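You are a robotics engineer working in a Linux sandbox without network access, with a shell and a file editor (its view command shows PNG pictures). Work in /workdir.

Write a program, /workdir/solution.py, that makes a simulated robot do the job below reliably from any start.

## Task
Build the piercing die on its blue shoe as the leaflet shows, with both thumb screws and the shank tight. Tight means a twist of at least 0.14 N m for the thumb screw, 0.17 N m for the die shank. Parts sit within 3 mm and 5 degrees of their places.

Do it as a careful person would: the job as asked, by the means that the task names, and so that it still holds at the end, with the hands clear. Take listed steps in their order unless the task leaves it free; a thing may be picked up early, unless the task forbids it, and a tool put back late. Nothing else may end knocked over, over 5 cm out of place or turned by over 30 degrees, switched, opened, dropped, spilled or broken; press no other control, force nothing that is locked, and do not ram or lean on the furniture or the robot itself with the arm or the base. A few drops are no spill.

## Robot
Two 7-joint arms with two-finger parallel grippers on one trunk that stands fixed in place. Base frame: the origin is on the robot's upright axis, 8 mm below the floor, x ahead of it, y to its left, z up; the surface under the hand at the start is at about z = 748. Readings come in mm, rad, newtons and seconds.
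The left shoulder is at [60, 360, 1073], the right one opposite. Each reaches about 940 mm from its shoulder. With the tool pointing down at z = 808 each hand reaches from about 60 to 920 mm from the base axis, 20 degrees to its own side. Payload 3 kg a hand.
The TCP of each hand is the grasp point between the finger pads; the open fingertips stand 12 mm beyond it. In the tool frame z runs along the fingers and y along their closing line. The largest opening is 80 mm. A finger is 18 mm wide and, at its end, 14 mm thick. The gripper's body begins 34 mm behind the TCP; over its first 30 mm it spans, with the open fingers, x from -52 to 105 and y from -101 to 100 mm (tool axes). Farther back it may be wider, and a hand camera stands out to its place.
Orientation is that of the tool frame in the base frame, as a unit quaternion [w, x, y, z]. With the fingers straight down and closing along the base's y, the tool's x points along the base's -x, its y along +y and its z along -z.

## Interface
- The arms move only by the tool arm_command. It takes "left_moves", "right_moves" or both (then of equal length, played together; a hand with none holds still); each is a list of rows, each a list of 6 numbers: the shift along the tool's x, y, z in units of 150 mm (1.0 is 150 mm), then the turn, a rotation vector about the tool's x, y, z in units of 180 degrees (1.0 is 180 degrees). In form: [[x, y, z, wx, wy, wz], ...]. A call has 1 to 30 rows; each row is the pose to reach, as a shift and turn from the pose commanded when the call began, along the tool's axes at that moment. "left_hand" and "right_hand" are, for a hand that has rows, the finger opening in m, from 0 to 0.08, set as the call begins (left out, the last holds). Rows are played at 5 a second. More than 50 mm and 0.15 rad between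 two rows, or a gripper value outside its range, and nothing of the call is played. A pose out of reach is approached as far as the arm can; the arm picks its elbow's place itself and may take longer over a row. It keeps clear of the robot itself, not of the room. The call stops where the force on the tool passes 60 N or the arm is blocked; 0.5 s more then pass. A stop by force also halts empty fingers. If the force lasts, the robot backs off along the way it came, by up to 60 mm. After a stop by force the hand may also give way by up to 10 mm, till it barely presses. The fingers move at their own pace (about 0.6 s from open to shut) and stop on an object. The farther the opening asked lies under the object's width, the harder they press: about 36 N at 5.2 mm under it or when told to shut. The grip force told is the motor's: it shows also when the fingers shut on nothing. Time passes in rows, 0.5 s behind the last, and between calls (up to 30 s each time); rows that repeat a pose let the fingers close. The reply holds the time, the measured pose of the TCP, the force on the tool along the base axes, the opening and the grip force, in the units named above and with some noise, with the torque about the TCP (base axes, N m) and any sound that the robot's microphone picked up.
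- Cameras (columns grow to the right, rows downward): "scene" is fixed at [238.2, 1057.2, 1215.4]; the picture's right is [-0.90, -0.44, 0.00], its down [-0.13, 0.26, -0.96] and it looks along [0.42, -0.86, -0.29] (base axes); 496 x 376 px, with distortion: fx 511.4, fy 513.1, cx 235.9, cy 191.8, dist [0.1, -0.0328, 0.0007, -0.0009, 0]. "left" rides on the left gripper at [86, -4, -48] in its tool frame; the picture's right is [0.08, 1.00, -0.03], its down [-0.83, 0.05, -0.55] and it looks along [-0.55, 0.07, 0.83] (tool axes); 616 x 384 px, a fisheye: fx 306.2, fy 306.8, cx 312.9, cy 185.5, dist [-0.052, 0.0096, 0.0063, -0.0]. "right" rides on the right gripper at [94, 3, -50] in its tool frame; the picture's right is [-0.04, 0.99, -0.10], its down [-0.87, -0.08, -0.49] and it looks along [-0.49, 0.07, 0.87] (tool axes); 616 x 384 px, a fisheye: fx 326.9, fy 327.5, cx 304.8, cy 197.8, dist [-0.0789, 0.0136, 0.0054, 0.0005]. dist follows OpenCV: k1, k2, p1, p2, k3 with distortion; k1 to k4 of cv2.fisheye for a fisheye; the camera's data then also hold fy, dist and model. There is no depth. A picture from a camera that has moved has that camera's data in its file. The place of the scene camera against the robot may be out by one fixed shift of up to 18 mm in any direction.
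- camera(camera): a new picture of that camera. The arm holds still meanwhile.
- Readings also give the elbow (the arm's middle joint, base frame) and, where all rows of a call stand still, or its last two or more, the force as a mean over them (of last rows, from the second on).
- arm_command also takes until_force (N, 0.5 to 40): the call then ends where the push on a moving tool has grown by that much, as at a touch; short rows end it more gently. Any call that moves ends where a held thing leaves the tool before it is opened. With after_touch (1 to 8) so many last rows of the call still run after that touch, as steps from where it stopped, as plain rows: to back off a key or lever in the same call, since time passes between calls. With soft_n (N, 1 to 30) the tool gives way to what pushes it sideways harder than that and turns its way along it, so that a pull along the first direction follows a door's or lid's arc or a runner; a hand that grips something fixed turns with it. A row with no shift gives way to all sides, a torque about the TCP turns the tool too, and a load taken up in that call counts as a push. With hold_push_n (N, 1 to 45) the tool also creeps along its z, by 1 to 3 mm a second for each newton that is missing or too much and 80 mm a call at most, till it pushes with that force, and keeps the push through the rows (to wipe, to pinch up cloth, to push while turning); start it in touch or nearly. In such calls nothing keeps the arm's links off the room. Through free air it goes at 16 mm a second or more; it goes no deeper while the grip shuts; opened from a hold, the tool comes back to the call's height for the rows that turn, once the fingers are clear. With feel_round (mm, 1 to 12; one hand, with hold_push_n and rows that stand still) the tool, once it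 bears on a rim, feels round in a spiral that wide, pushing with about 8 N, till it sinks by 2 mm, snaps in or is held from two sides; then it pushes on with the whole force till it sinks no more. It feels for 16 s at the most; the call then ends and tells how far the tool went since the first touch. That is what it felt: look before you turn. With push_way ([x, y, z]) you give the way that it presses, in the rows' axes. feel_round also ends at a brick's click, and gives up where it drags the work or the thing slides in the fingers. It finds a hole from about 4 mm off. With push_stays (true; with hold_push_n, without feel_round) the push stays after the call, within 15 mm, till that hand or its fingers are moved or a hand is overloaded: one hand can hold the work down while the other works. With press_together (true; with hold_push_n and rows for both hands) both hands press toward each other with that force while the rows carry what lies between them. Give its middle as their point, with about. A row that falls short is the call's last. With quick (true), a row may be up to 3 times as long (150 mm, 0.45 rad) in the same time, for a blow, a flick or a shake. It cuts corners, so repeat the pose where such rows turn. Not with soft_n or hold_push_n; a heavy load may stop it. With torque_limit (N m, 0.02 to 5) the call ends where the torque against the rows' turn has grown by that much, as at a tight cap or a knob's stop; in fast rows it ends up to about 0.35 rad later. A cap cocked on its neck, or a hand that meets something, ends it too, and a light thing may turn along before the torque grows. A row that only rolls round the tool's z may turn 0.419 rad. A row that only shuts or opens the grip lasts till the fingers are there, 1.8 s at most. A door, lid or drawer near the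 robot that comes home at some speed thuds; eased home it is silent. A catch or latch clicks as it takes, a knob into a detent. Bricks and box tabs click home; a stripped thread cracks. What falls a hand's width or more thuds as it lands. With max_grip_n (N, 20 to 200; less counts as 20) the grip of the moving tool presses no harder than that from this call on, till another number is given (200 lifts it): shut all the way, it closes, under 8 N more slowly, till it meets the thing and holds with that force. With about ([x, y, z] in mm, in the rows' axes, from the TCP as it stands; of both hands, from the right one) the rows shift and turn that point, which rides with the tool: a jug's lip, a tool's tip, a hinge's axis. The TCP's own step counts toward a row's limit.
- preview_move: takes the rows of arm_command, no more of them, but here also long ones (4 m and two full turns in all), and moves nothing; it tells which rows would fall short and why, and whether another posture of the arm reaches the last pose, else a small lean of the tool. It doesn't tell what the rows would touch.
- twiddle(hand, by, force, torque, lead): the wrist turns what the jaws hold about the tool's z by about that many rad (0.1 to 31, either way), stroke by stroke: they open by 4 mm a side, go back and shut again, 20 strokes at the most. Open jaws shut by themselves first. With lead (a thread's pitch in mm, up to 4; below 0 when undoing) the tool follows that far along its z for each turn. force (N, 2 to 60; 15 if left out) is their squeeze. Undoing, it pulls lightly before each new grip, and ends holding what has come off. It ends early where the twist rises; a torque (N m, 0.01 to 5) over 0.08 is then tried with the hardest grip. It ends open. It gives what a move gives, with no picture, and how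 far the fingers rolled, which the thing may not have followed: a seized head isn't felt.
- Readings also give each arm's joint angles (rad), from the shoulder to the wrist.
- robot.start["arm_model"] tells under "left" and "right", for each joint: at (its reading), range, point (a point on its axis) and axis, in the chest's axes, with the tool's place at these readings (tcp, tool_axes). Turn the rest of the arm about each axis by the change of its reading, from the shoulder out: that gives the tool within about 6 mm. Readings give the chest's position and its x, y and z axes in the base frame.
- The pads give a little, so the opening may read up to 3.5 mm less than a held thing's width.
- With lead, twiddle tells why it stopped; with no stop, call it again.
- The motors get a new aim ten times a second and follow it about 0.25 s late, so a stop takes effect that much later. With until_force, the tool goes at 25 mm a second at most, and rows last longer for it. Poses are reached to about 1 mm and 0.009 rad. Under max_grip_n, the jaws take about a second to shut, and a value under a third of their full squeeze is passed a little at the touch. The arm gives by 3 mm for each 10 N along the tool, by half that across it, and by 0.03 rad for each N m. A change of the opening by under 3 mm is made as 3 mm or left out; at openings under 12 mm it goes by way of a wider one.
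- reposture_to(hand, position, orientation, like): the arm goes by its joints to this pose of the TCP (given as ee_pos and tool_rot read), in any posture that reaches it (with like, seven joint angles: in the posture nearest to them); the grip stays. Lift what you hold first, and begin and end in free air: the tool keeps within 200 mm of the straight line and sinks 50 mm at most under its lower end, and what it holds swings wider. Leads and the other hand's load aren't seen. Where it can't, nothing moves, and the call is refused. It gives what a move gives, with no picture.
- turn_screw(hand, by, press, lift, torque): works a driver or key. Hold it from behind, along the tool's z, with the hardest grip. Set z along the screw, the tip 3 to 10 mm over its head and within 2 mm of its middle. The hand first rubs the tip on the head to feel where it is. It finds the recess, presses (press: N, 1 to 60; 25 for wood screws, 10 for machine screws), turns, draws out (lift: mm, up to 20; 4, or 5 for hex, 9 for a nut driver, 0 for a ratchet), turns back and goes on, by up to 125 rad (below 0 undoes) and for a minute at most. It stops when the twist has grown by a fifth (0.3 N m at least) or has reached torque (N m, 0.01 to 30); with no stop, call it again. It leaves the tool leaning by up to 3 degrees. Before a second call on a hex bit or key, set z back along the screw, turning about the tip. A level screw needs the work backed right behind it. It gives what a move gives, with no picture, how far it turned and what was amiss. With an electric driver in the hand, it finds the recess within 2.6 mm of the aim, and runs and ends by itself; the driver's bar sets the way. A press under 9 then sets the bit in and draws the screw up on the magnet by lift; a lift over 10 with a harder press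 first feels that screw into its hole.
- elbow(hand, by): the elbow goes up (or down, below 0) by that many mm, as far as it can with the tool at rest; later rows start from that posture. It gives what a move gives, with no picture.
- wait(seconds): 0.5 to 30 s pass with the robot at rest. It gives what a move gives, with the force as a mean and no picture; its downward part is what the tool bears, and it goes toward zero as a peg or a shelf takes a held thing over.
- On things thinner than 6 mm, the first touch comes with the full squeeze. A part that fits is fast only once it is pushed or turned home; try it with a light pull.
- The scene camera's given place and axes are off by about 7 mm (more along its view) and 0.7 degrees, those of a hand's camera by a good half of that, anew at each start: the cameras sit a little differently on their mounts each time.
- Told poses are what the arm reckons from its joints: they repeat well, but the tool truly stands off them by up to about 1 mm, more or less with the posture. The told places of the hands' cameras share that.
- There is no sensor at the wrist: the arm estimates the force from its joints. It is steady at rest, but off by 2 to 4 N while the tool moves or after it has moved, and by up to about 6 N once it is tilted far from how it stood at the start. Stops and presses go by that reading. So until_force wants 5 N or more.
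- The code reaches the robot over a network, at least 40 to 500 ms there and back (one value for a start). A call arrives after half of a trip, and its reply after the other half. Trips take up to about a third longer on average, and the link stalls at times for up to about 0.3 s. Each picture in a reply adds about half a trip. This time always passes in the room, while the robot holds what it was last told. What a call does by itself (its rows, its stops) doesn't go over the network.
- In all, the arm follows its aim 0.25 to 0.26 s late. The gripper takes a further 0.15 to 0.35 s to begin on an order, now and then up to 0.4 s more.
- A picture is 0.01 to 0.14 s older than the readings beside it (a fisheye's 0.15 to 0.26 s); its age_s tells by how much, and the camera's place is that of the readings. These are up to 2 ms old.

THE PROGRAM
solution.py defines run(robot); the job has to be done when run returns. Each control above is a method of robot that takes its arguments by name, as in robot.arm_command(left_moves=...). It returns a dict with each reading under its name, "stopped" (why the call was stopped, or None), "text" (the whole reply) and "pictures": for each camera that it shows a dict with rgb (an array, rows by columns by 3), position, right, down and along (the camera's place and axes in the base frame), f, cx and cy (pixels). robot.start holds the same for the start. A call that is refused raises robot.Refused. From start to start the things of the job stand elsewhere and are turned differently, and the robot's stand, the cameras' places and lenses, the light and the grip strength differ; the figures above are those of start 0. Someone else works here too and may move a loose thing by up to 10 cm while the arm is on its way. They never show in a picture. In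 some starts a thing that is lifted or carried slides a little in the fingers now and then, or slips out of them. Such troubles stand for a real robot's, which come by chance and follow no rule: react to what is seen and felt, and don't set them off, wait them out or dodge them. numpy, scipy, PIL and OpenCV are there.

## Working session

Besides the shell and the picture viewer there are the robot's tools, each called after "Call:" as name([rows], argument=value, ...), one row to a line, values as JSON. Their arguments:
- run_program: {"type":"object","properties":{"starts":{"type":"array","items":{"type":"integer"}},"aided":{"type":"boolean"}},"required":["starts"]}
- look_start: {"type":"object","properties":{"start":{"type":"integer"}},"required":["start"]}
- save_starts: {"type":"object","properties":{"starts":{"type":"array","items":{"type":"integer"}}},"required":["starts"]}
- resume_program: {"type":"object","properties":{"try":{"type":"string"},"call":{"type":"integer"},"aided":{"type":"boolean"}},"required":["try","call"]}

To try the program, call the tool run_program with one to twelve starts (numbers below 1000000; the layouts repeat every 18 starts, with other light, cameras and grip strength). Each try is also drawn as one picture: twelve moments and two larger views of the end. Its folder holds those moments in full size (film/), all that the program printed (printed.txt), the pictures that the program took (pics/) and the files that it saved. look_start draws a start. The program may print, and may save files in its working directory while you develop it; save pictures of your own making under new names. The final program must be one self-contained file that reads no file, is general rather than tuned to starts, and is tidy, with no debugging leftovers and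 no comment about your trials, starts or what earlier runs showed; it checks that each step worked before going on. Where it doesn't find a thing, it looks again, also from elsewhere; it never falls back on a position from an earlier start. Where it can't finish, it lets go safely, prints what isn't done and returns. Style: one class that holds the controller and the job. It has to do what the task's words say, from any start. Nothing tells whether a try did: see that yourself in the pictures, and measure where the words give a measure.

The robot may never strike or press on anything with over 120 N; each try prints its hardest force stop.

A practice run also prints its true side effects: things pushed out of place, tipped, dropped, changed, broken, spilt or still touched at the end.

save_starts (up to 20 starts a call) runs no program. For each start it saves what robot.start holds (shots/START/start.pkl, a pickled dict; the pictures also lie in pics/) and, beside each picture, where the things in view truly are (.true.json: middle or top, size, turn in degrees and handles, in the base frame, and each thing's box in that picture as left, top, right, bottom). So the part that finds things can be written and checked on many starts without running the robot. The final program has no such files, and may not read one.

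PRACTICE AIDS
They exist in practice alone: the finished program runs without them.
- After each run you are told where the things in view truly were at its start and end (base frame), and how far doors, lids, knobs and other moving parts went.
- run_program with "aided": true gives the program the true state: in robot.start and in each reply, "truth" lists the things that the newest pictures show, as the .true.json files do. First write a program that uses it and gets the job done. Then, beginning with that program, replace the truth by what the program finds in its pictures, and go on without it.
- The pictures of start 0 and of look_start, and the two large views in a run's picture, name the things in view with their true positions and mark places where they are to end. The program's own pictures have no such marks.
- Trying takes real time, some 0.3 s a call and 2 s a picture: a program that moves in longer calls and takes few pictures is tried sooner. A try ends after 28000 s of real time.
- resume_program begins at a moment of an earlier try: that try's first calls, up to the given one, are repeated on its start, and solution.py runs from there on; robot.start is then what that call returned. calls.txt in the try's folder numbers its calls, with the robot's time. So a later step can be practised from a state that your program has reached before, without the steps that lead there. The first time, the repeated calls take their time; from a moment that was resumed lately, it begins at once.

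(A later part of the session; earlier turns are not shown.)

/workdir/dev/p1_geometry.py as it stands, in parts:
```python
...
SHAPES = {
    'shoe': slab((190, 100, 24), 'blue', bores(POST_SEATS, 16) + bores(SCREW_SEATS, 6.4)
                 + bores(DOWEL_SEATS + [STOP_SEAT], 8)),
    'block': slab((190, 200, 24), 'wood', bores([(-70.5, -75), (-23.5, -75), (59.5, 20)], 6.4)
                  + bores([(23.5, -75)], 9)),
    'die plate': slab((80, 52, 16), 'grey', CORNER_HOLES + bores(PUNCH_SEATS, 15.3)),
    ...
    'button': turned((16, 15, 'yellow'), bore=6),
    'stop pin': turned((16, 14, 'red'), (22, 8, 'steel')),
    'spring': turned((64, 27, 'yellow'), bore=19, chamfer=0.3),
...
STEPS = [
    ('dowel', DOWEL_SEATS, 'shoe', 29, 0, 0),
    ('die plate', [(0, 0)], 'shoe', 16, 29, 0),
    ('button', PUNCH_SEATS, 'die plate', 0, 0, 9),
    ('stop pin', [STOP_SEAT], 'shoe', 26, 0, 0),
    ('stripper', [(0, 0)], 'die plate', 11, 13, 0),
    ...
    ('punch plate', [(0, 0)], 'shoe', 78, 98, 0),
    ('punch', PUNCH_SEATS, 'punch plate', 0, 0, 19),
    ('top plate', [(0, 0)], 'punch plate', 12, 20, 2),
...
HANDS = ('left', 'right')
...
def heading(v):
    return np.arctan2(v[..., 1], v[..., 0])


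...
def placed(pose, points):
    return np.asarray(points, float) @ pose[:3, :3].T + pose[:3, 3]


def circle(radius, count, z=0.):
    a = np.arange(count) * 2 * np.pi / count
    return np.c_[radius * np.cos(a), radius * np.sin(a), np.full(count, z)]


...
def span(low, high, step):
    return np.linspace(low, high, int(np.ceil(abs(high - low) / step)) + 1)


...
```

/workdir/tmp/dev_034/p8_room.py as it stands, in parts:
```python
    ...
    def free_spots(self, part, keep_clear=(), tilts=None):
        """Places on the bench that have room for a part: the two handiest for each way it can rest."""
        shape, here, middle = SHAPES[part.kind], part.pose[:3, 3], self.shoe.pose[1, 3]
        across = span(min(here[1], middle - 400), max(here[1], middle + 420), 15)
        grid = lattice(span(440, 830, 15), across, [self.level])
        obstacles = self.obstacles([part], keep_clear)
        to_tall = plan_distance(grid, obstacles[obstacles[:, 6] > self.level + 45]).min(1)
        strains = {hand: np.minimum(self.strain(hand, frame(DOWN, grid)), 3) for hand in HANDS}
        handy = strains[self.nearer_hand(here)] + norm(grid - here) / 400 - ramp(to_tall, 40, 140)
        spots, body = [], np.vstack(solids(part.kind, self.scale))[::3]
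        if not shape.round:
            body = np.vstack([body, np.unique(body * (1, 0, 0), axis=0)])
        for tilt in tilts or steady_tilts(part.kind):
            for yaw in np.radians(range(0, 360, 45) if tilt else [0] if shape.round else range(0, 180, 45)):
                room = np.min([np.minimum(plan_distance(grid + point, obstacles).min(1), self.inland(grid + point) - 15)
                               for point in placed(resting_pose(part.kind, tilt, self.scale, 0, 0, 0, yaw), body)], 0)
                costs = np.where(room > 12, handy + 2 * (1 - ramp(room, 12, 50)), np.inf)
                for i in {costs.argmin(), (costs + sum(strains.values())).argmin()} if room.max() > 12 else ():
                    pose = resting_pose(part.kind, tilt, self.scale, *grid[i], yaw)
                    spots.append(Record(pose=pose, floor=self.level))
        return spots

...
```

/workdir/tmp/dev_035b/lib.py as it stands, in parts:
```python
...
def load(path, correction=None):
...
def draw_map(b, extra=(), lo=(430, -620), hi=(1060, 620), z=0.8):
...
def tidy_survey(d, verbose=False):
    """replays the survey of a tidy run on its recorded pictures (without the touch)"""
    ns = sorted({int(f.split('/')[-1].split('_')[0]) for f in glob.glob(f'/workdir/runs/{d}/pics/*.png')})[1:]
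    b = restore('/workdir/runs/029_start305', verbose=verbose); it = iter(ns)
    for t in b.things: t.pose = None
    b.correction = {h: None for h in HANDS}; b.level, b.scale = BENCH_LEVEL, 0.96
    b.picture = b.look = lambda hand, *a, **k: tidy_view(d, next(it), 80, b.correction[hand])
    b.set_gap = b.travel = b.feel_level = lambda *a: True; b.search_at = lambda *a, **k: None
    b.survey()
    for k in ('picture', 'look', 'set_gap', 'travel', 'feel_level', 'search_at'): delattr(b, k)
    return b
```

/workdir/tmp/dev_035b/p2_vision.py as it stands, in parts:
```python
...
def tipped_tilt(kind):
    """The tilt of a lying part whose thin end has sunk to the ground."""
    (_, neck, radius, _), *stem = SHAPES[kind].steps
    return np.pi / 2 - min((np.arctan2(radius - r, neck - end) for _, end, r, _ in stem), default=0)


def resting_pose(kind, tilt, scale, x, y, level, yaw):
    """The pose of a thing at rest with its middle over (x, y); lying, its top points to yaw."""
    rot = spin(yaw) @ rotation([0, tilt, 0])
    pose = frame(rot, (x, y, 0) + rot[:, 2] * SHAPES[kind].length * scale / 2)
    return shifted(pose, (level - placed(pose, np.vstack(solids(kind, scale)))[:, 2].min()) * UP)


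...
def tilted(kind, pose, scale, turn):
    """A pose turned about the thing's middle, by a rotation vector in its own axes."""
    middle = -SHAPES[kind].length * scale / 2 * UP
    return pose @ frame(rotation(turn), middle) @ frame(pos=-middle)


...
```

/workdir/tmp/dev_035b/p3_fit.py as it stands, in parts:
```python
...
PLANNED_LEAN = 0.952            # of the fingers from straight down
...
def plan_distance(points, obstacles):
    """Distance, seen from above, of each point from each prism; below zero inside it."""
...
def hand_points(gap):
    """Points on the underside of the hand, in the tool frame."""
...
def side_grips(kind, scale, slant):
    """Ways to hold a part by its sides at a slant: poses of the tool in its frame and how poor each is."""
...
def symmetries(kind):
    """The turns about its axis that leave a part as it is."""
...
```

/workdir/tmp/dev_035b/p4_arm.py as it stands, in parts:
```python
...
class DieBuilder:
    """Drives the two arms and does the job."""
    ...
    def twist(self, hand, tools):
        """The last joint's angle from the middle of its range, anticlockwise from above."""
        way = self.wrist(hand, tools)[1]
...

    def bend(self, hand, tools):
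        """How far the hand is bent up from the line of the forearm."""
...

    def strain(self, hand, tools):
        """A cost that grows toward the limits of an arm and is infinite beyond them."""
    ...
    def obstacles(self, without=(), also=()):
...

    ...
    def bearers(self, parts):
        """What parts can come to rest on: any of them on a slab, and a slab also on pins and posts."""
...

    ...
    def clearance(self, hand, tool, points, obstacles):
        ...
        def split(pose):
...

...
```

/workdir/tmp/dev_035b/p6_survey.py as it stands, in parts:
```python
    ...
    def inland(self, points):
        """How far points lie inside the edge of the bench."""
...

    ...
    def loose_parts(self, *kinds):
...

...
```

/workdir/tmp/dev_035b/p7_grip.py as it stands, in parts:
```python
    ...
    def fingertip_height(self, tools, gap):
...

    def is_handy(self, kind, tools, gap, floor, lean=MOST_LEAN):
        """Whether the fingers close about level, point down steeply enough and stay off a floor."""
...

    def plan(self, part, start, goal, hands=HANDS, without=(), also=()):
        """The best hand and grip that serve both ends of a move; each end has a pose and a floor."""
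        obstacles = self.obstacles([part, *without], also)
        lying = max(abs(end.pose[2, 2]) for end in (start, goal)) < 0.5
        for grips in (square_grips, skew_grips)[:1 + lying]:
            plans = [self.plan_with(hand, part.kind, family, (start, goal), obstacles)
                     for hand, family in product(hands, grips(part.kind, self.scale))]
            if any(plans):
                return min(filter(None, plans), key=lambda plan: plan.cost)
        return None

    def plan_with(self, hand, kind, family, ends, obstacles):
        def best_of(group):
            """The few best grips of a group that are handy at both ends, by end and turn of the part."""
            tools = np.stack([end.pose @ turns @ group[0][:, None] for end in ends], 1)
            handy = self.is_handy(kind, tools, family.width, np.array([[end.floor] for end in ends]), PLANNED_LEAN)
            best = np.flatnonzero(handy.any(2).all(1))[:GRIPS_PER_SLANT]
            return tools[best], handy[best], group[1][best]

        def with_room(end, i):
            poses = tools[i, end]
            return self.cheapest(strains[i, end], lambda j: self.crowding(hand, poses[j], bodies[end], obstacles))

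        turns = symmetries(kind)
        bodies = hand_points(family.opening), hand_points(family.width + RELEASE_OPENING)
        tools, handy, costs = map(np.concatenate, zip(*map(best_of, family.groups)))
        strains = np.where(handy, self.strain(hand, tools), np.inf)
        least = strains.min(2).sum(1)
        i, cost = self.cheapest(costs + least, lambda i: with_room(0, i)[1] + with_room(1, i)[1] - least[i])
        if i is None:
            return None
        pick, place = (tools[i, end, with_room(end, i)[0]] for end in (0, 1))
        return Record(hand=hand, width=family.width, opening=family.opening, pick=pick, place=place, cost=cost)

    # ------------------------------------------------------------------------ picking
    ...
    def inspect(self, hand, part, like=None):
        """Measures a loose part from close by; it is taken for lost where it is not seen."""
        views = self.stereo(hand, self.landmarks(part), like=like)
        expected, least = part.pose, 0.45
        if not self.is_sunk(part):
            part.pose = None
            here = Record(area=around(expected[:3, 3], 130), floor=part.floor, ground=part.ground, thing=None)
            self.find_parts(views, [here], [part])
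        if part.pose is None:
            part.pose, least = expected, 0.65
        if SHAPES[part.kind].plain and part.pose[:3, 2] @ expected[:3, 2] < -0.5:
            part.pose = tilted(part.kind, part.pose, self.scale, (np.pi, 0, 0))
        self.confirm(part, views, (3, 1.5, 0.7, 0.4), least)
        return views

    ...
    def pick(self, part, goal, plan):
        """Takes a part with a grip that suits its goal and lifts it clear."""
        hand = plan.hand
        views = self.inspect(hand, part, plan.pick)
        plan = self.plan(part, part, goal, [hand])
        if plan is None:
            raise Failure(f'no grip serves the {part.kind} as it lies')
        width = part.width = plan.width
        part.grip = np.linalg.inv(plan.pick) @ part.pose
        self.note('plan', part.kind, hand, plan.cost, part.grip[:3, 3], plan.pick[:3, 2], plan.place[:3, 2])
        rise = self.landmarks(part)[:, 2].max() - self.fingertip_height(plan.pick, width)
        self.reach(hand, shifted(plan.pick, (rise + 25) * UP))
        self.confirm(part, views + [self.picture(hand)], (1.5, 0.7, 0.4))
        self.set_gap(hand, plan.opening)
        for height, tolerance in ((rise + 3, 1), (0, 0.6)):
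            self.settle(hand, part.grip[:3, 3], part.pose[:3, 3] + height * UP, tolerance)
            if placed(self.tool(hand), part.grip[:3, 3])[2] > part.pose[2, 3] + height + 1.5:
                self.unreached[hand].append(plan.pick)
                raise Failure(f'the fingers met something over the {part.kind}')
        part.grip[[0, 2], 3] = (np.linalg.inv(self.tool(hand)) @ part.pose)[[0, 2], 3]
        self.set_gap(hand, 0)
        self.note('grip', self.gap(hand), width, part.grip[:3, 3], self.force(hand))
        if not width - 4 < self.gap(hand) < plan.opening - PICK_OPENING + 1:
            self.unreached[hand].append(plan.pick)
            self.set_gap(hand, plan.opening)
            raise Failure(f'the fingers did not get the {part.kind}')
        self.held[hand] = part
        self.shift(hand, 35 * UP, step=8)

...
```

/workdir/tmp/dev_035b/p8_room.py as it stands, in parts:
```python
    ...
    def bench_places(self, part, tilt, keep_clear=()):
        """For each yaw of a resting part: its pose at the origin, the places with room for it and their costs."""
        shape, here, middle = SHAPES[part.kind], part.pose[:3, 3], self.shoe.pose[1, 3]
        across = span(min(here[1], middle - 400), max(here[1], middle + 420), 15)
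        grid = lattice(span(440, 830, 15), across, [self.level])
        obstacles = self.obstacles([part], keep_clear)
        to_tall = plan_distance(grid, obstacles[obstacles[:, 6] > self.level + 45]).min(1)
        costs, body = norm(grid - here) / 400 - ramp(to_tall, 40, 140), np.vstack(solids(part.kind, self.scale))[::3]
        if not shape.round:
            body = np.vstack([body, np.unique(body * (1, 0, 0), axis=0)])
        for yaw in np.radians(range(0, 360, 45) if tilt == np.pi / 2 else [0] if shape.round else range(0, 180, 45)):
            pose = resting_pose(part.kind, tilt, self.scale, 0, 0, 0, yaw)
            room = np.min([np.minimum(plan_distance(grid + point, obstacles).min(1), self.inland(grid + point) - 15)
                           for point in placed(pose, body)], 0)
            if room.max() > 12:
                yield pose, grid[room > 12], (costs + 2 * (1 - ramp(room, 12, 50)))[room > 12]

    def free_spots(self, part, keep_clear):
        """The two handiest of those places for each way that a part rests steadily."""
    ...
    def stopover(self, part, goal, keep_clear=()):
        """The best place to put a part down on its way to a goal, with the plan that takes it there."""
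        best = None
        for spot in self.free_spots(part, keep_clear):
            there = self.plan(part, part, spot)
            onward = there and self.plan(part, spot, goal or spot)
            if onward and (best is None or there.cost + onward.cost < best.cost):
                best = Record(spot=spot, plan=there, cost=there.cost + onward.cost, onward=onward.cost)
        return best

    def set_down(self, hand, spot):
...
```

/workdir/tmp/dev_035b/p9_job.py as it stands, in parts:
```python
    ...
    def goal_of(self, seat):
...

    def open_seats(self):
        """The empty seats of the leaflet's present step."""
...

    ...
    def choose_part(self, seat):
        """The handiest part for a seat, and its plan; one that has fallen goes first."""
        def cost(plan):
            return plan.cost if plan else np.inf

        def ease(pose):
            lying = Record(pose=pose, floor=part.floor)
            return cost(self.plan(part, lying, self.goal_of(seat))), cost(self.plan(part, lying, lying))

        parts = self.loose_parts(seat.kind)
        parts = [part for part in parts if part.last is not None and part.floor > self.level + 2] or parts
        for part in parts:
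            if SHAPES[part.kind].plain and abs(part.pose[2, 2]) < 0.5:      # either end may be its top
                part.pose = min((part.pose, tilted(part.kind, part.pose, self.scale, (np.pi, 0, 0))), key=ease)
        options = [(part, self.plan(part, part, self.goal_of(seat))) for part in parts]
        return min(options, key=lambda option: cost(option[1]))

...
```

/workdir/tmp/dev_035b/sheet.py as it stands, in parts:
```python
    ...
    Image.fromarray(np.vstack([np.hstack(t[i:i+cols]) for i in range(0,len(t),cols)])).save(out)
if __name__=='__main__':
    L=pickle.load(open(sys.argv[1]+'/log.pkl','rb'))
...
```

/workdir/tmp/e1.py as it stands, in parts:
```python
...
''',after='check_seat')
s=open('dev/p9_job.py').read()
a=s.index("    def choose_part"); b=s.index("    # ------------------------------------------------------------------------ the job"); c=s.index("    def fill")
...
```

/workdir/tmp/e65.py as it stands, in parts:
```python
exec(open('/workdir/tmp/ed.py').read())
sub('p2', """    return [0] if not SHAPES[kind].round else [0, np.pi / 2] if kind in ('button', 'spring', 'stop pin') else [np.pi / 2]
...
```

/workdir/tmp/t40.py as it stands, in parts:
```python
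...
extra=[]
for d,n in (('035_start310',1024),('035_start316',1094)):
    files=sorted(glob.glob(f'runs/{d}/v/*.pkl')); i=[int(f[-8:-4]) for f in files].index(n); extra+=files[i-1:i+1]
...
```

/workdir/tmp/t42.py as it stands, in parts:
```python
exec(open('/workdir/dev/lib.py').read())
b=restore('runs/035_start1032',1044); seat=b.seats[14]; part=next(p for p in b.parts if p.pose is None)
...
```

```bash
cd /workdir && sed -i "s/('punch', PUNCH_SEATS, 'punch plate', 0, 0, 19)/('punch', PUNCH_SEATS, 'punch plate', 0, 0, 17)/" dev/p1_geometry.py && sed -n 105,150p dev/p2_vision.py && cat > tmp/cover.py <<'E'
exec(open('/workdir/dev/lib.py').read())
import time, copy
seed=int(sys.argv[1]); N=int(sys.argv[2]); modes=sys.argv[3].split(',')
RUNS=['035_start310','035_start311','035_start313','035_start314','035_start316','029_start305','029_start299','029_start297','029_start293']
def stage(run, kind, rng):
    fs=sorted(glob.glob(f'runs/{run}/c/*.pkl')); opts=[]
    for f in fs[1:]:
        st=pickle.load(open(f,'rb'))[1]
        e=[s for s in st['seats'] if s.part is None]
        if e and e[0].kind==kind and all(p.pose is not None for p in st['parts']): opts.append(st)
    if not opts: return None
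    st=opts[rng.integers(len(opts))]
    b=DieBuilder.__new__(DieBuilder); vars(b).update(st); b.note=lambda *a:None
    b.unreached={h:[] for h in HANDS}
    for s in b.seats: s.short=next(r[5] for r in STEPS if r[0]==s.kind)
    return b
def case(i):
    rng=np.random.default_rng(seed*1000+i)
    kinds=['dowel','button','stop pin','screw','post','spring','punch','shank']
    kind=kinds[i%8]; mode=modes[(i//8)%len(modes)]
    while True:
        run=RUNS[rng.integers(len(RUNS))]; b=stage(run,kind,rng)
        if b: break
    part=b.loose_parts(kind)[0]; seat=b.open_seats()[0]; sh=SHAPES[kind]; L=sh.length*b.scale; R=sh.radius*b.scale
    tilt=tipped_tilt(kind) if rng.random()<0.7 else np.pi/2
    obs=b.obstacles([part])
    for _ in range(3000):
        floor=b.level; yaw=rng.uniform(0,6.283)
        if mode=='bench':
            s=rng.random(); xy=s*part.pose[:2,3]+(1-s)*b.shoe.pose[:2,3]+rng.normal(0,70,2)
        elif mode=='against':
            t=[b.shoe,b.block][int(rng.random()<0.3)]; h=SHAPES[t.kind].size[:2]*b.scale/2; ax=rng.integers(2); sg=rng.choice([-1,1])
            p=np.zeros(3); p[1-ax]=rng.uniform(-1,1)*h[1-ax]; sk=rng.normal(0,0.15); p[ax]=sg*(h[ax]+R+0.5+abs(np.sin(sk))*L/2)
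            xy=placed(t.pose,p)[:2]; yaw=heading(t.pose[:3,1-ax])+np.pi*rng.integers(2)+sk
        else:
            ts=[t for t in b.bearers([part]) if t is b.block or t is b.shoe or t.seat]; t=ts[rng.integers(len(ts))]; h=SHAPES[t.kind].size[:2]*b.scale/2
            xy=placed(t.pose,np.r_[rng.uniform(-1,1,2)*(h-3),0])[:2]; floor=t.pose[2,3]
        pose=resting_pose(kind,tilt,b.scale,*xy,floor,yaw)
        pts=placed(pose,np.vstack([circle(r*b.scale,8,z*b.scale) for a,c,r,_ in sh.steps for z in span(a,c,4)]))
        if plan_distance(pts,obs[obs[:,6]>floor+1.5]).min()>0 and b.inland(pts).min()>0: break
    else: return None
    part.pose,part.floor,part.last=pose,floor,pose[:3,3]
    return b,part,seat,(kind,mode,run,pose[:3,3].round(),round(floor-b.level),round(np.degrees(yaw)))
if __name__=='__main__' and N:
  for i in (range(N) if len(sys.argv)<5 else map(int,sys.argv[4:])):
    c=case(i)
    if not c: continue
    b,part,seat,info=c; t0=time.time()
    b.parts=[p for p in b.parts if p is part or p.kind!=part.kind or p.seat]
    p,plan=b.choose_part(seat); res='direct %.1f'%plan.cost if plan else None
    if not res:
        s=b.stopover(part,b.goal_of(seat)); res=s and 'stop %.1f'%s.cost
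    if not res:
        others=[o for o in b.things[3:] if o is not part and o.seat is None]
        res='ONLY-SELF' if b.plan(part,part,part) else 'free_up' if b.plan(part,part,part,without=others) else 'NONE'
    print(i,res,*info,'%.0fs'%(time.time()-t0),flush=True)
E
(timeout 560 python tmp/cover.py 1 96 bench,against,top > tmp/cov1.txt 2>&1 &) ; timeout 560 python tmp/cover.py 2 96 against,top > tmp/cov2.txt 2>&1; sleep 5; for f in tmp/cov1.txt tmp/cov2.txt; do wc -l $f; grep -v -E '^[0-9]+ (direct|stop) ' $f; done
```

```text
    """How a part can rest: upright, on its side and, where its ends differ, on its head."""
    shape = SHAPES[kind]
    return [0, np.pi / 2, np.pi][:1 if not shape.round else 2 if shape.plain else 3]


def steady_tilts(kind):
    """How a part is best put down: slender and top-heavy ones on their side."""
    if kind in ('button', 'spring', 'stop pin'):
        return [0, np.pi / 2]
    return [np.pi / 2] if SHAPES[kind].round else [0]


def tipped_tilt(kind):
    """The tilt of a lying part whose thin end has sunk to the ground."""
    (_, neck, radius, _), *stem = SHAPES[kind].steps
    return np.pi / 2 - min((np.arctan2(radius - r, neck - end) for _, end, r, _ in stem), default=0)


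def resting_pose(kind, tilt, scale, x, y, level, yaw):
    """The pose of a thing at rest with its middle over (x, y); lying, its top points to yaw."""
    rot = spin(yaw) @ rotation([0, tilt, 0])
    pose = frame(rot, (x, y, 0) + rot[:, 2] * SHAPES[kind].length * scale / 2)
    return shifted(pose, (level - placed(pose, np.vstack(solids(kind, scale)))[:, 2].min()) * UP)


def propped(kind, pose, scale, floor, obstacles):
    """A lying thing's pose, lifted and tipped so that it bears on a floor and on the prisms under it."""
    shape = SHAPES[kind]
    middle = placed(pose, -shape.length * scale / 2 * UP)
    if shape.round:
        underside = np.vstack([placed(pose, np.outer(span(a, b, 3), UP) * scale) - r * scale * UP
                               for a, b, r, _ in shape.steps])
    else:
        xs, ys = (span(-side / 2, side / 2, 4) for side in shape.size[:2])
        underside = placed(pose, lattice(xs, ys, [-shape.length]) * scale)
    under = np.where(plan_distance(underside, obstacles) < -1.5, obstacles[:, 6], floor).max(1)
    ways = unit(pose[:3, [2] if shape.round else [0, 1]].T * (1, 1, 0))
    levers = np.c_[np.ones(len(under)), (underside - middle) @ ways.T]
    lift, *slopes = linprog(np.eye(1 + len(ways))[0], -levers, underside[:, 2] - under,
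                            bounds=[(None, None)] + [(-0.7, 0.7)] * len(ways)).x
    return frame(rotation(np.cross(slopes @ ways, UP)), middle + lift * UP) @ shifted(pose, -middle)


def tilted(kind, pose, scale, turn):
    """A pose turned about the thing's middle, by a rotation vector in its own axes."""
    middle = -SHAPES[kind].length * scale / 2 * UP
63 tmp/cov1.txt
1 ONLY-SELF button bench 029_start293 [659. 165. 747.] 0 47 7s
9 NONE button against 029_start299 [916. 266. 751.] 0 -81 6s
10 NONE stop pin against 029_start299 [665. -48. 753.] 0 151 25s
11 NONE screw against 035_start313 [753. 329. 745.] 0 14 15s
13 NONE spring against 035_start311 [795.  38. 754.] 0 66 12s
14 NONE punch against 029_start305 [ 642. -170.  751.] 0 23 12s
17 ONLY-SELF button top 029_start293 [734.  65. 771.] 24 350 8s
18 ONLY-SELF stop pin top 029_start293 [840. 152. 772.] 24 314 16s
24 ONLY-SELF dowel bench 029_start305 [592. 204. 749.] 0 188 10s
25 ONLY-SELF button bench 029_start299 [625.  31. 751.] 0 234 12s
30 NONE punch bench 035_start313 [763. -58. 738.] 0 57 9s
32 NONE dowel against 035_start314 [588. -54. 745.] 0 151 26s
33 ONLY-SELF button against 029_start305 [ 681. -163.  752.] 0 177 10s
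34 NONE stop pin against 029_start305 [561.   0. 754.] 0 96 21s
36 NONE post against 035_start314 [750.  27. 749.] 0 66 13s
38 NONE punch against 035_start316 [ 671. -185.  750.] 0 -109 10s
41 ONLY-SELF button top 029_start297 [771. 214. 773.] 23 318 5s
49 ONLY-SELF button bench 029_start293 [596.  99. 747.] 0 229 12s
57 ONLY-SELF button against 029_start297 [794. 356. 750.] 0 7 9s
66 tmp/cov2.txt
1 ONLY-SELF button against 035_start310 [677.  79. 753.] 0 15 13s
2 free_up stop pin against 029_start297 [848. 348. 749.] 0 106 13s
7 NONE shank against 029_start299 [807. 114. 756.] 0 -23 14s
9 free_up button top 029_start293 [883. 240. 770.] 24 244 7s
14 NONE punch top 029_start293 [710. -71. 769.] 24 239 12s
17 ONLY-SELF button against 035_start314 [598.  11. 749.] 0 70 11s
18 NONE stop pin against 035_start313 [588.  40. 741.] 0 42 24s
19 NONE screw against 035_start313 [602. -35. 745.] 0 128 13s
22 NONE punch against 029_start299 [841. 193. 749.] 0 161 6s
27 free_up screw top 029_start305 [802. 209. 781.] 23 30 12s
33 ONLY-SELF button against 029_start293 [614. -82. 747.] 0 171 20s
34 NONE stop pin against 035_start316 [919. 174. 751.] 0 -19 6s
36 NONE post against 035_start311 [873. 319. 748.] 0 168 8s
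38 NONE punch against 029_start293 [942. 216. 745.] 0 94 3s
41 ONLY-SELF button top 035_start316 [ 647. -135.  790.] 38 40 7s
42 ONLY-SELF stop pin top 029_start299 [766. 349. 775.] 22 285 14s
49 NONE button against 035_start310 [941. 283. 753.] 0 109 5s
51 NONE screw against 035_start316 [737.  41. 757.] 0 140 14s
54 NONE punch against 029_start299 [787. 109. 749.] 0 146 7s
55 NONE shank against 029_start299 [774.   5. 756.] 0 -115 8s
57 ONLY-SELF button top 029_start305 [775. 147. 775.] 23 86 7s
64 NONE dowel against 035_start314 [621.  56. 745.] 0 -138 26s
65 ONLY-SELF button against 035_start311 [719. 101. 748.] 0 -24 10s
```

```bash
cd /workdir && grep -h -E 'button|stop pin' tmp/cov1.txt tmp/cov2.txt | grep -E '^[0-9]+ (direct|stop) '; cat > tmp/t43.py <<'E'
import sys; sys.argv=['',1,0,'bench,against,top']
exec(open('/workdir/tmp/cover.py').read())
f=lambda p:p and (p.hand,round(p.cost,1),p.pick[:3,2],p.place[:3,2],round(p.width,1))
for i in (1,25,49):
    b,part,seat,info=case(i); print(info,b.scale,b.shoe.pose[:3,3])
    goal=b.goal_of(seat)
    for s in list(b.free_spots(part,()))[:6]: print(s.pose[:2,3].round(),s.pose[:3,2],f(b.plan(part,part,s)),f(b.plan(part,s,goal)))
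E
python tmp/t43.py
```

```text
2 direct 4.3 stop pin bench 029_start305 [544.  39. 754.] 0 269 2s
26 direct 5.1 stop pin bench 029_start305 [738.  38. 754.] 0 275 1s
42 direct 4.0 stop pin top 029_start299 [736. 235. 775.] 22 207 1s
50 stop 10.5 stop pin bench 035_start314 [543. 161. 750.] 0 78 24s
58 stop 14.1 stop pin against 029_start293 [ 710. -122.  748.] 0 -14 30s
10 stop 14.9 stop pin top 029_start299 [759.  77. 776.] 23 116 23s
25 stop 6.0 button top 035_start316 [705.  76. 774.] 23 298 6s
26 direct 4.0 stop pin top 029_start297 [706.   9. 790.] 39 285 1s
50 stop 8.3 stop pin against 035_start314 [685. 253. 748.] 0 -89 17s
58 stop 3.9 stop pin top 029_start305 [666. 267. 777.] 23 166 19s
('button', 'bench', '029_start293', array([659., 165., 747.]), 0, 47) 0.9824687442836052 [701.25  -7.57 763.18]
[635. 159.] [0. 0. 1.] None ('left', np.float64(1.3), array([ 0.,  0., -1.]), array([ 0.,  0., -1.]), np.float64(14.7))
[665. 174.] [0. 0. 1.] None ('left', np.float64(1.3), array([ 0.,  0., -1.]), array([ 0.,  0., -1.]), np.float64(14.7))
[643. 159.] [1. 0. 0.] ('left', np.float64(1.8), array([ 0.25, -0.23, -0.94]), array([ 0.  ,  0.34, -0.94]), np.float64(15.7)) None
[673. 174.] [1. 0. 0.] ('left', np.float64(1.8), array([ 0.25, -0.23, -0.94]), array([ 0.  ,  0.34, -0.94]), np.float64(15.7)) None
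[641. 165.] [0.71 0.71 0.  ] ('left', np.float64(1.8), array([ 0.25, -0.23, -0.94]), array([ 0.24, -0.24, -0.94]), np.float64(15.7)) None
[671. 179.] [0.71 0.71 0.  ] ('left', np.float64(1.8), array([ 0.25, -0.23, -0.94]), array([ 0.24, -0.24, -0.94]), np.float64(15.7)) None
('button', 'bench', '029_start299', array([625.,  31., 751.]), 0, 234) 0.9609404927676316 [714.9   37.84 766.84]
[635. 309.] [0. 0. 1.] None ('left', np.float64(1.4), array([ 0.,  0., -1.]), array([ 0.,  0., -1.]), np.float64(14.4))
[590. -49.] [0. 0. 1.] None ('left', np.float64(1.4), array([ 0.,  0., -1.]), array([ 0.,  0., -1.]), np.float64(14.4))
[598. -49.] [1. 0. 0.] ('left', np.float64(3.6), array([-0.14,  0.1 , -0.98]), array([ 0.  ,  0.34, -0.94]), np.float64(15.4)) None
[643. 309.] [1. 0. 0.] ('left', np.float64(3.7), array([-0.14,  0.1 , -0.98]), array([ 0.  ,  0.34, -0.94]), np.float64(15.4)) None
[595. -44.] [0.71 0.71 0.  ] ('right', np.float64(3.3), array([-0.14,  0.1 , -0.98]), array([-0.24,  0.24, -0.94]), np.float64(15.4)) None
[640. 314.] [0.71 0.71 0.  ] ('left', np.float64(3.6), array([-0.14,  0.1 , -0.98]), array([ 0.12, -0.12, -0.98]), np.float64(15.4)) None
('button', 'bench', '029_start293', array([596.,  99., 747.]), 0, 229) 0.9824687442836052 [701.59  -6.32 763.49]
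[635. 160.] [0. 0. 1.] None ('left', np.float64(1.3), array([ 0.,  0., -1.]), array([ 0.,  0., -1.]), np.float64(14.7))
[665. 175.] [0. 0. 1.] None ('left', np.float64(1.3), array([ 0.,  0., -1.]), array([ 0.,  0., -1.]), np.float64(14.7))
[643. 160.] [1. 0. 0.] ('left', np.float64(5.8), array([ 0.,  0., -1.]), array([ 0.,  0., -1.]), np.float64(14.7)) None
[673. 175.] [1. 0. 0.] ('left', np.float64(5.5), array([ 0.,  0., -1.]), array([ 0.,  0., -1.]), np.float64(14.7)) None
[641. 166.] [0.71 0.71 0.  ] ('left', np.float64(5.5), array([ 0.,  0., -1.]), array([ 0.,  0., -1.]), np.float64(14.7)) None
[671. 181.] [0.71 0.71 0.  ] ('left', np.float64(5.5), array([ 0.,  0., -1.]), array([ 0.,  0., -1.]), np.float64(14.7)) None
```

```bash
cd /workdir && cat > tmp/t43.py <<'E'
import sys; sys.argv=['',1,0,'bench,against,top']
exec(open('/workdir/tmp/cover.py').read())
f=lambda p:p and (p.hand,round(p.cost,1),p.pick[:3,2],p.place[:3,2],round(p.width,1))
for i in (49,):
    b,part,seat,info=case(i); print(info,b.scale,b.shoe.pose[:3,3])
    goal=b.goal_of(seat)
    spots=list(b.free_spots(part,()))
    for s in spots: print(s.pose[:2,3].round(),s.pose[:3,2],f(b.plan(part,part,s)),'|',f(b.plan(part,s,spots[0])),'|',f(b.plan(part,s,goal)))
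    cv2.imwrite('tmp/map.png',draw_map(b))
E
python tmp/t43.py; grep -h -A12 'INJECT button' runs/03*/log.txt runs/02*/log.txt | grep -E 'INJECT|found|relay|GIVEUP' | head -30
```

```text
('button', 'bench', '029_start293', array([596.,  99., 747.]), 0, 229) 0.9824687442836052 [701.59  -6.32 763.49]
[635. 160.] [0. 0. 1.] None | ('left', np.float64(0.6), array([ 0.,  0., -1.]), array([ 0.,  0., -1.]), np.float64(14.7)) | ('left', np.float64(1.3), array([ 0.,  0., -1.]), array([ 0.,  0., -1.]), np.float64(14.7))
[665. 175.] [0. 0. 1.] None | ('left', np.float64(0.6), array([ 0.,  0., -1.]), array([ 0.,  0., -1.]), np.float64(14.7)) | ('left', np.float64(1.3), array([ 0.,  0., -1.]), array([ 0.,  0., -1.]), np.float64(14.7))
[643. 160.] [1. 0. 0.] ('left', np.float64(5.8), array([ 0.,  0., -1.]), array([ 0.,  0., -1.]), np.float64(14.7)) | None | None
[673. 175.] [1. 0. 0.] ('left', np.float64(5.5), array([ 0.,  0., -1.]), array([ 0.,  0., -1.]), np.float64(14.7)) | None | None
[641. 166.] [0.71 0.71 0.  ] ('left', np.float64(5.5), array([ 0.,  0., -1.]), array([ 0.,  0., -1.]), np.float64(14.7)) | None | None
[671. 181.] [0.71 0.71 0.  ] ('left', np.float64(5.5), array([ 0.,  0., -1.]), array([ 0.,  0., -1.]), np.float64(14.7)) | None | None
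[635. 168.] [0. 1. 0.] ('left', np.float64(5.7), array([-0.,  0., -1.]), array([ 0., -0., -1.]), np.float64(14.7)) | None | None
[665. 183.] [0. 1. 0.] ('left', np.float64(5.7), array([-0.,  0., -1.]), array([ 0., -0., -1.]), np.float64(14.7)) | None | None
[644. 166.] [-0.71  0.71  0.  ] ('left', np.float64(5.8), array([-0.,  0., -1.]), array([ 0.,  0., -1.]), np.float64(14.7)) | None | None
[659. 181.] [-0.71  0.71  0.  ] ('left', np.float64(5.6), array([-0.,  0., -1.]), array([ 0.,  0., -1.]), np.float64(14.7)) | None | None
[627. 160.] [-1.  0.  0.] ('right', np.float64(5.9), array([-0.,  0., -1.]), array([ 0.,  0., -1.]), np.float64(14.7)) | None | None
[657. 175.] [-1.  0.  0.] ('left', np.float64(5.7), array([ 0.,  0., -1.]), array([ 0.,  0., -1.]), np.float64(14.7)) | None | None
[629. 155.] [-0.71 -0.71  0.  ] ('left', np.float64(5.5), array([ 0.,  0., -1.]), array([ 0.,  0., -1.]), np.float64(14.7)) | None | None
[659. 170.] [-0.71 -0.71  0.  ] ('left', np.float64(5.5), array([ 0.,  0., -1.]), array([ 0.,  0., -1.]), np.float64(14.7)) | None | None
[635. 152.] [-0. -1.  0.] ('left', np.float64(5.5), array([ 0.,  0., -1.]), array([ 0.,  0., -1.]), np.float64(14.7)) | None | None
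[665. 167.] [-0. -1.  0.] ('left', np.float64(5.5), array([ 0.,  0., -1.]), array([ 0.,  0., -1.]), np.float64(14.7)) | None | None
[641. 155.] [ 0.71 -0.71  0.  ] ('left', np.float64(5.5), array([ 0.,  0., -1.]), array([ 0.,  0., -1.]), np.float64(14.7)) | None | None
[671. 170.] [ 0.71 -0.71  0.  ] ('left', np.float64(5.5), array([ 0.,  0., -1.]), array([ 0.,  0., -1.]), np.float64(14.7)) | None | None
[435 t689 r703] INJECT button [696.4  67.7 832.8] 68.183
[485 t754 r738] INJECT button [ 671.6 -129.2  831.3] 65.288
[401 t678 r724] INJECT button [704.6 -40.9 829.7] 68.286
[124 t218 r244] INJECT button [656.6  22.7 791.8] 34.791
[135 t236 r258] found button 0.877 [656.32  23.22 758.24] 1.000 0 
[436 t727 r710] INJECT button [675.1  54.2 822.9] 58.521
[445 t736 r718] found button 0.288 [667.01  74.67 794.74] 1.000
[598 t1090 r933] INJECT button [722.3  62.8 840.5] 80.804
[607 t1102 r943] found button 0.415 [742.86 132.06 755.52] 1.000
[619 t1120 r959] found button 0.729 [739.56 390.33 755.47] 1.000
[630 t1138 r973] INJECT button [718.3 160.7 826.7] 66.680
[368 t627 r589] INJECT button [487.  509.6 799.4] 34.563
[377 t638 r597] found button 0.729 [486.92 509.04 760.62] 1.000
[389 t657 r613] found button 0.738 [487.03 509.2  760.44] 1.000
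[427 t713 r662] INJECT button [720.3  32.4 822.4] 59.922
[841 t1242 r1109] INJECT button [743.5 -90.9 798.5] 35.683
[850 t1252 r1118] found button 0.847 [742.99 -90.97 757.79] 1.000
[862 t1267 r1132] found button 0.758 [743.29 -91.29 758.11] 1.000
[291 t523 r497] INJECT button [650.4  58.1 828.7] 66.931
[327 t565 r533] found button 0.522 [670.21 141.62 757.89] 1.000
[441 t761 r769] INJECT button [ 677.6 -171.   840.9] 73.075
[450 t772 r778] found button 0.544 [ 765.54 -215.99  749.58] 0.000
[462 t787 r790] found stripper 0.985 [ 636.6  -417.23  752.84] 1.000
[353 t589 r618] INJECT button [708.4  27.7 823.8] 57.528
```

```bash
cd /workdir && cat > tmp/t44.py <<'E'
import sys; sys.argv=['',1,0,'bench,against,top']
exec(open('/workdir/tmp/cover.py').read())
b,part,seat,info=case(49)
ly=resting_pose('button',np.pi/2,b.scale,627,260,b.level,np.pi); up=resting_pose('button',0,b.scale,627,260,b.level,0)
for sl in (37.5,45,52.5,-45):
    t,c=side_grips('button',b.scale,np.radians(sl)); turns=symmetries('button')
    hs=[]
    for pose in (ly,up):
        tools=pose@turns@t[:,None]
        ok=(np.abs(tools[...,2,1])<0.1)&(tools[...,2,2]<-np.cos(PLANNED_LEAN))
        hs.append(np.where(ok,b.fingertip_height(tools,14.7)-b.level,-99).max(1))
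    m=np.minimum(*hs); i=np.argsort(-m)[:4]
    print(sl,len(t),[(t[j,:3,3],c[j].round(1),hs[0][j].round(1),hs[1][j].round(1)) for j in i])
    j=np.flatnonzero(m>1)[:1]
    for pose in (ly,up):
        tools=(pose@turns@t[j]); h=b.is_handy('button',tools,14.7,b.level,PLANNED_LEAN)
        for hand in HANDS:
            print(hand,[(tl[:3,2],round(float(b.strain(hand,tl)),1),round(float(b.twist(hand,tl)),1),round(float(b.bend(hand,tl)),2),round(b.clearance(hand,tl,hand_points(24),b.obstacles([part])))) for tl in tools[h][::6]])
E
python tmp/t44.py
```

```text
37.5 170 [(array([-10.5,   0. ,   3. ]), np.float64(3.6), np.float64(3.4), np.float64(3.7)), (array([-10.5,   0. ,   1.5]), np.float64(2.9), np.float64(3.4), np.float64(2.2)), (array([-12. ,   0. ,   1.5]), np.float64(3.8), np.float64(4.9), np.float64(2.2)), (array([-9. ,  0. ,  1.5]), np.float64(2.6), np.float64(1.9), np.float64(2.2))]
left [(array([ 0.79, -0.  , -0.61]), inf, -1.5, 0.74, -8)]
right [(array([ 0.79, -0.  , -0.61]), 0.0, 0.9, -0.35, 2)]
left [(array([ 0.61,  0.  , -0.79]), inf, 1.2, 0.39, -14), (array([ 0.3 ,  0.53, -0.79]), 0.4, 2.4, -0.41, -14), (array([-0.3 ,  0.53, -0.79]), inf, -3.1, -1.39, -14), (array([-0.61,  0.  , -0.79]), 0.3, -2.2, -1.65, -22), (array([-0.3 , -0.53, -0.79]), 0.0, -1.4, -1.14, -14), (array([ 0.3 , -0.53, -0.79]), 0.0, -0.6, -0.03, -14)]
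right [(array([ 0.61,  0.  , -0.79]), 0.2, -2.0, -0.65, -14), (array([ 0.3 ,  0.53, -0.79]), 0.0, -0.4, -0.28, -14), (array([-0.3 ,  0.53, -0.79]), inf, 0.8, -1.24, -14), (array([-0.61,  0.  , -0.79]), inf, 1.6, -1.97, -22), (array([-0.3 , -0.53, -0.79]), inf, 2.6, -2.11, -14), (array([ 0.3 , -0.53, -0.79]), inf, -2.8, -1.74, -14)]
45 167 [(array([-10.5,   0. ,   1.5]), np.float64(3.4), np.float64(3.0), np.float64(2.4)), (array([-9. ,  0. ,  1.5]), np.float64(2.9), np.float64(1.5), np.float64(2.4)), (array([-9.,  0.,  3.]), np.float64(3.4), np.float64(1.5), np.float64(3.9)), (array([-9.,  0., -0.]), np.float64(2.6), np.float64(1.5), np.float64(0.9))]
left [(array([ 0.71, -0.  , -0.71]), inf, -1.8, 0.58, 11)]
right [(array([ 0.71, -0.  , -0.71]), 0.0, 1.1, -0.5, 11)]
left [(array([ 0.71,  0.  , -0.71]), inf, 1.3, 0.58, -29), (array([ 0.35,  0.61, -0.71]), 0.5, 2.5, -0.39, -29), (array([-0.35,  0.61, -0.71]), inf, -3.1, -1.57, -29), (array([-0.71,  0.  , -0.71]), 0.3, -2.2, -1.87, -29), (array([-0.35, -0.61, -0.71]), 0.0, -1.4, -1.28, -29), (array([ 0.35, -0.61, -0.71]), 0.0, -0.7, 0.09, -29)]
right [(array([ 0.71,  0.  , -0.71]), 0.2, -2.1, -0.5, -29), (array([ 0.35,  0.61, -0.71]), 0.0, -0.3, -0.1, -29), (array([-0.35,  0.61, -0.71]), inf, 0.8, -1.2, -29), (array([-0.71,  0.  , -0.71]), inf, 1.6, -2.09, -29), (array([-0.35, -0.61, -0.71]), inf, 2.6, -2.23, -29), (array([ 0.35, -0.61, -0.71]), inf, -2.8, -1.83, -29)]
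52.5 158 [(array([-10.5,   0. ,   1.5]), np.float64(4.0), np.float64(2.9), np.float64(2.8)), (array([-9. ,  0. ,  1.5]), np.float64(3.2), np.float64(1.4), np.float64(2.8)), (array([-9.,  0.,  3.]), np.float64(3.7), np.float64(1.4), np.float64(4.3)), (array([-9.,  0., -0.]), np.float64(2.9), np.float64(1.4), np.float64(1.3))]
left [(array([ 0.61, -0.  , -0.79]), inf, -2.0, 0.39, 20)]
right [(array([ 0.61, -0.  , -0.79]), 0.1, 1.2, -0.65, 20)]
left [(array([ 0.79,  0.  , -0.61]), inf, 1.6, 0.74, -45), (array([ 0.4 ,  0.69, -0.61]), 0.5, 2.6, -0.37, -45), (array([-0.4 ,  0.69, -0.61]), inf, -3.1, -1.75, -45), (array([-0.79,  0.  , -0.61]), 0.6, -2.2, -2.11, -45), (array([-0.4 , -0.69, -0.61]), 0.0, -1.4, -1.44, -45), (array([ 0.4 , -0.69, -0.61]), 0.4, -0.9, 0.22, -45)]
right [(array([ 0.79,  0.  , -0.61]), 0.3, -2.2, -0.35, -45), (array([ 0.4 ,  0.69, -0.61]), 0.0, -0.1, 0.07, -45), (array([-0.4 ,  0.69, -0.61]), inf, 0.9, -1.17, -45), (array([-0.79,  0.  , -0.61]), inf, 1.6, -2.21, -45), (array([-0.4 , -0.69, -0.61]), inf, 2.6, -2.35, -45), (array([ 0.4 , -0.69, -0.61]), inf, -2.8, -1.94, -45)]
-45 167 [(array([10.5,  0. ,  1.5]), np.float64(3.4), np.float64(3.0), np.float64(2.4)), (array([9. , 0. , 1.5]), np.float64(2.9), np.float64(1.5), np.float64(2.4)), (array([9., 0., 3.]), np.float64(3.4), np.float64(1.5), np.float64(3.9)), (array([ 9.,  0., -0.]), np.float64(2.6), np.float64(1.5), np.float64(0.9))]
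left [(array([ 0.71,  0.  , -0.71]), inf, 1.3, 0.58, -30)]
right [(array([ 0.71,  0.  , -0.71]), 0.2, -2.1, -0.5, -30)]
left [(array([-0.71,  0.  , -0.71]), 0.0, 0.9, -1.87, 3), (array([-0.35, -0.61, -0.71]), 0.1, 1.8, -1.28, 3), (array([ 0.35, -0.61, -0.71]), 0.4, 2.4, 0.09, 6), (array([ 0.71, -0.  , -0.71]), inf, -1.8, 0.58, 12), (array([ 0.35,  0.61, -0.71]), 0.0, -0.6, -0.39, 12), (array([-0.35,  0.61, -0.71]), 0.0, 0.1, -1.57, 6)]
right [(array([-0.71,  0.  , -0.71]), inf, -1.6, -2.09, 3), (array([-0.35, -0.61, -0.71]), inf, -0.6, -2.23, 3), (array([ 0.35, -0.61, -0.71]), inf, 0.3, -1.83, 6), (array([ 0.71, -0.  , -0.71]), 0.0, 1.1, -0.5, 12), (array([ 0.35,  0.61, -0.71]), inf, 2.8, -0.1, 12), (array([-0.35,  0.61, -0.71]), inf, -2.3, -1.2, 6)]
```

```bash
cd /workdir && python - <<'E'
import re
def sub(f,a,b):
    s=open(f).read(); assert s.count(a)==1,(f,a,s.count(a)); open(f,'w').write(s.replace(a,b))
sub('dev/p2_vision.py','''    """How a part is best put down: slender and top-heavy ones on their side."""
    if kind in ('button', 'spring', 'stop pin'):
        return [0, np.pi / 2]
''','''    """How a part is best put down: slender and top-heavy ones on their side. A tilted button rights itself."""
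    if kind in ('button', 'spring', 'stop pin'):
        return [0, np.pi / 2] + [0.33] * (kind == 'button')
''')
sub('dev/p8_room.py','''range(0, 360, 45) if tilt == np.pi / 2 else [0]''','''range(0, 360, 45) if tilt else [0]''')
sub('dev/p7_grip.py','''        obstacles = self.obstacles([part, *without], also)
        lying = max(abs(end.pose[2, 2]) for end in (start, goal)) < 0.5
        for grips in (square_grips, skew_grips)[:1 + lying]:
            plans = [self.plan_with(hand, part.kind, family, (start, goal), obstacles)
                     for hand, family in product(hands, grips(part.kind, self.scale))]
''','''        obstacles, starts = self.obstacles([part, *without], also), [start]
        lying = [abs(end.pose[2, 2]) < 0.5 for end in (start, goal)]
        if lying[0] and SHAPES[part.kind].plain:        # either end may be its top
            starts.append(Record(pose=tilted(part.kind, start.pose, self.scale, (np.pi, 0, 0)), floor=start.floor))
        for grips in (square_grips, skew_grips)[:1 + all(lying)]:
            plans = [self.plan_with(hand, part.kind, family, (start, goal), obstacles)
                     for hand, family, start in product(hands, grips(part.kind, self.scale), starts)]
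''')
sub('dev/p7_grip.py','''        return Record(hand=hand, width=family.width, opening=family.opening, pick=pick, place=place, cost=cost)
''','''        return Record(hand=hand, width=family.width, opening=family.opening, pose=ends[0].pose, pick=pick, place=place,
                      cost=cost)
''')
sub('dev/p7_grip.py','''        if SHAPES[part.kind].plain and part.pose[:3, 2] @ expected[:3, 2] < -0.5:
            part.pose = tilted(part.kind, part.pose, self.scale, (np.pi, 0, 0))
''','')
sub('dev/p7_grip.py','''        part.grip = np.linalg.inv(plan.pick) @ part.pose
''','''        part.pose, part.grip = plan.pose, np.linalg.inv(plan.pick) @ plan.pose
''')
sub('dev/p9_job.py','''        def cost(plan):
            return plan.cost if plan else np.inf

        def ease(pose):
            lying = Record(pose=pose, floor=part.floor)
            return cost(self.plan(part, lying, self.goal_of(seat))), cost(self.plan(part, lying, lying))

''','')
sub('dev/p9_job.py','''        for part in parts:
            if SHAPES[part.kind].plain and abs(part.pose[2, 2]) < 0.5:      # either end may be its top
                part.pose = min((part.pose, tilted(part.kind, part.pose, self.scale, (np.pi, 0, 0))), key=ease)
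''','')
sub('dev/p9_job.py','''key=lambda option: cost(option[1]))''','''key=lambda option: option[1].cost if option[1] else np.inf)''')
sub('tmp/cover.py',"tilt=tipped_tilt(kind) if rng.random()<0.7 else np.pi/2","tilt=tipped_tilt(kind) if rng.random()<0.7 and kind in ('screw','punch') else np.pi/2")
E
(timeout 560 python tmp/cover.py 1 96 bench,against,top 1 9 10 13 14 17 18 24 25 30 32 33 34 36 38 41 49 57 > tmp/cov1.txt 2>&1 &) ; timeout 560 python tmp/cover.py 2 96 against,top 1 2 7 9 14 17 18 22 27 33 34 41 42 54 55 57 64 65 > tmp/cov2.txt 2>&1; sleep 30; cat tmp/cov1.txt tmp/cov2.txt
```

```text
1 stop 4.6 button bench 029_start293 [659. 165. 747.] 0 47 25s
9 NONE button against 029_start299 [916. 266. 751.] 0 -81 14s
10 stop 7.8 stop pin against 029_start299 [665. -48. 751.] 0 151 22s
13 NONE spring against 035_start311 [795.  38. 754.] 0 66 19s
14 NONE punch against 029_start305 [ 642. -170.  751.] 0 23 13s
17 stop 4.4 button top 029_start293 [734.  65. 771.] 24 350 22s
18 ONLY-SELF stop pin top 029_start293 [840. 152. 770.] 24 314 13s
24 ONLY-SELF dowel bench 029_start305 [592. 204. 749.] 0 188 16s
25 ONLY-SELF button bench 029_start299 [625.  31. 751.] 0 234 30s
30 NONE punch bench 035_start313 [763. -58. 738.] 0 57 10s
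32 NONE dowel against 035_start314 [588. -54. 745.] 0 151 39s
33 ONLY-SELF button against 029_start305 [ 681. -163.  752.] 0 177 23s
34 ONLY-SELF stop pin against 029_start305 [561.   1. 752.] 0 96 20s
36 NONE post against 035_start314 [750.  27. 749.] 0 66 24s
38 NONE punch against 035_start316 [ 671. -185.  750.] 0 -109 11s
41 ONLY-SELF button top 029_start297 [771. 214. 773.] 23 318 15s
49 ONLY-SELF button bench 029_start293 [596.  99. 747.] 0 229 29s
1 ONLY-SELF button against 035_start310 [677.  79. 753.] 0 15 29s
2 free_up stop pin against 029_start297 [848. 348. 749.] 0 106 13s
7 NONE shank against 029_start299 [807. 114. 756.] 0 -23 15s
9 free_up button top 029_start293 [883. 240. 770.] 24 244 15s
14 NONE punch top 029_start293 [710. -71. 769.] 24 239 12s
17 ONLY-SELF button against 035_start314 [598.  11. 749.] 0 70 28s
18 stop 6.2 stop pin against 035_start313 [588.  40. 739.] 0 42 20s
22 NONE punch against 029_start299 [841. 193. 749.] 0 161 6s
27 free_up screw top 029_start305 [802. 209. 781.] 23 30 13s
33 ONLY-SELF button against 029_start293 [614. -82. 747.] 0 171 36s
34 NONE stop pin against 035_start316 [919. 174. 751.] 0 -19 7s
41 stop 4.6 button top 035_start316 [ 647. -135.  790.] 38 40 22s
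42 stop 7.6 stop pin top 029_start299 [766. 349. 773.] 22 285 16s
54 NONE punch against 029_start299 [787. 109. 749.] 0 146 8s
55 NONE shank against 029_start299 [774.   5. 756.] 0 -115 9s
57 ONLY-SELF button top 029_start305 [775. 147. 775.] 23 86 17s
64 NONE dowel against 035_start314 [621.  56. 745.] 0 -138 43s
65 ONLY-SELF button against 035_start311 [719. 101. 748.] 0 -24 26s
```

```bash
cd /workdir && cat > tmp/ed.py <<'E'
def sub(f,a,b):
    f='/workdir/'+f; s=open(f).read(); assert s.count(a)==1,(f,a,s.count(a)); open(f,'w').write(s.replace(a,b))
E
python - <<'E'
exec(open('/workdir/tmp/ed.py').read())
sub('dev/p2_vision.py','''return [0, np.pi / 2] + [0.33] * (kind == 'button')''','''return [0.33] * (kind == 'button') + [0, np.pi / 2]''')
sub('dev/p8_room.py','''        best = None
        for spot in self.free_spots(part, keep_clear):
            there = self.plan(part, part, spot)
            onward = there and self.plan(part, spot, goal or spot)
            if onward and (best is None or there.cost + onward.cost < best.cost):
                best = Record(spot=spot, plan=there, cost=there.cost + onward.cost, onward=onward.cost)
        return best
''','''        def toward(end):
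            options = [Record(spot=spot, plan=there, cost=there.cost + onward.cost, onward=onward.cost)
                       for spot, there in first_stops if (onward := self.plan(part, spot, end or spot))]
            return min(options, key=lambda option: option.cost, default=None)

        spots = list(self.free_spots(part, keep_clear))
        first_stops = [(spot, there) for spot in spots if (there := self.plan(part, part, spot))]
        second_stops = (spot for spot in spots if goal and first_stops and self.plan(part, spot, goal))
        return toward(goal) or next(filter(None, map(toward, second_stops)), None)
''')
E
(timeout 560 python tmp/cover.py 1 96 bench,against,top 18 24 25 33 34 41 49 57 > tmp/cov1.txt 2>&1 &) ; timeout 560 python tmp/cover.py 2 96 against,top 1 17 33 57 65 > tmp/cov2.txt 2>&1; sleep 60; cat tmp/cov1.txt tmp/cov2.txt
```

```text
18 stop 6.4 stop pin top 029_start293 [840. 152. 770.] 24 314 20s
24 ONLY-SELF dowel bench 029_start305 [592. 204. 749.] 0 188 18s
25 stop 5.4 button bench 029_start299 [625.  31. 751.] 0 234 34s
33 stop 7.8 button against 029_start305 [ 681. -163.  752.] 0 177 28s
34 ONLY-SELF stop pin against 029_start305 [561.   1. 752.] 0 96 49s
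41 stop 5.1 button top 029_start297 [771. 214. 773.] 23 318 20s
49 stop 8.8 button bench 029_start293 [596.  99. 747.] 0 229 34s
57 stop 5.4 button against 029_start297 [794. 356. 750.] 0 7 24s
1 stop 6.1 button against 035_start310 [677.  79. 753.] 0 15 35s
17 stop 6.9 button against 035_start314 [598.  11. 749.] 0 70 33s
33 stop 5.8 button against 029_start293 [614. -82. 747.] 0 171 41s
57 stop 9.0 button top 029_start305 [775. 147. 775.] 23 86 42s
65 stop 4.6 button against 035_start311 [719. 101. 748.] 0 -24 30s
```

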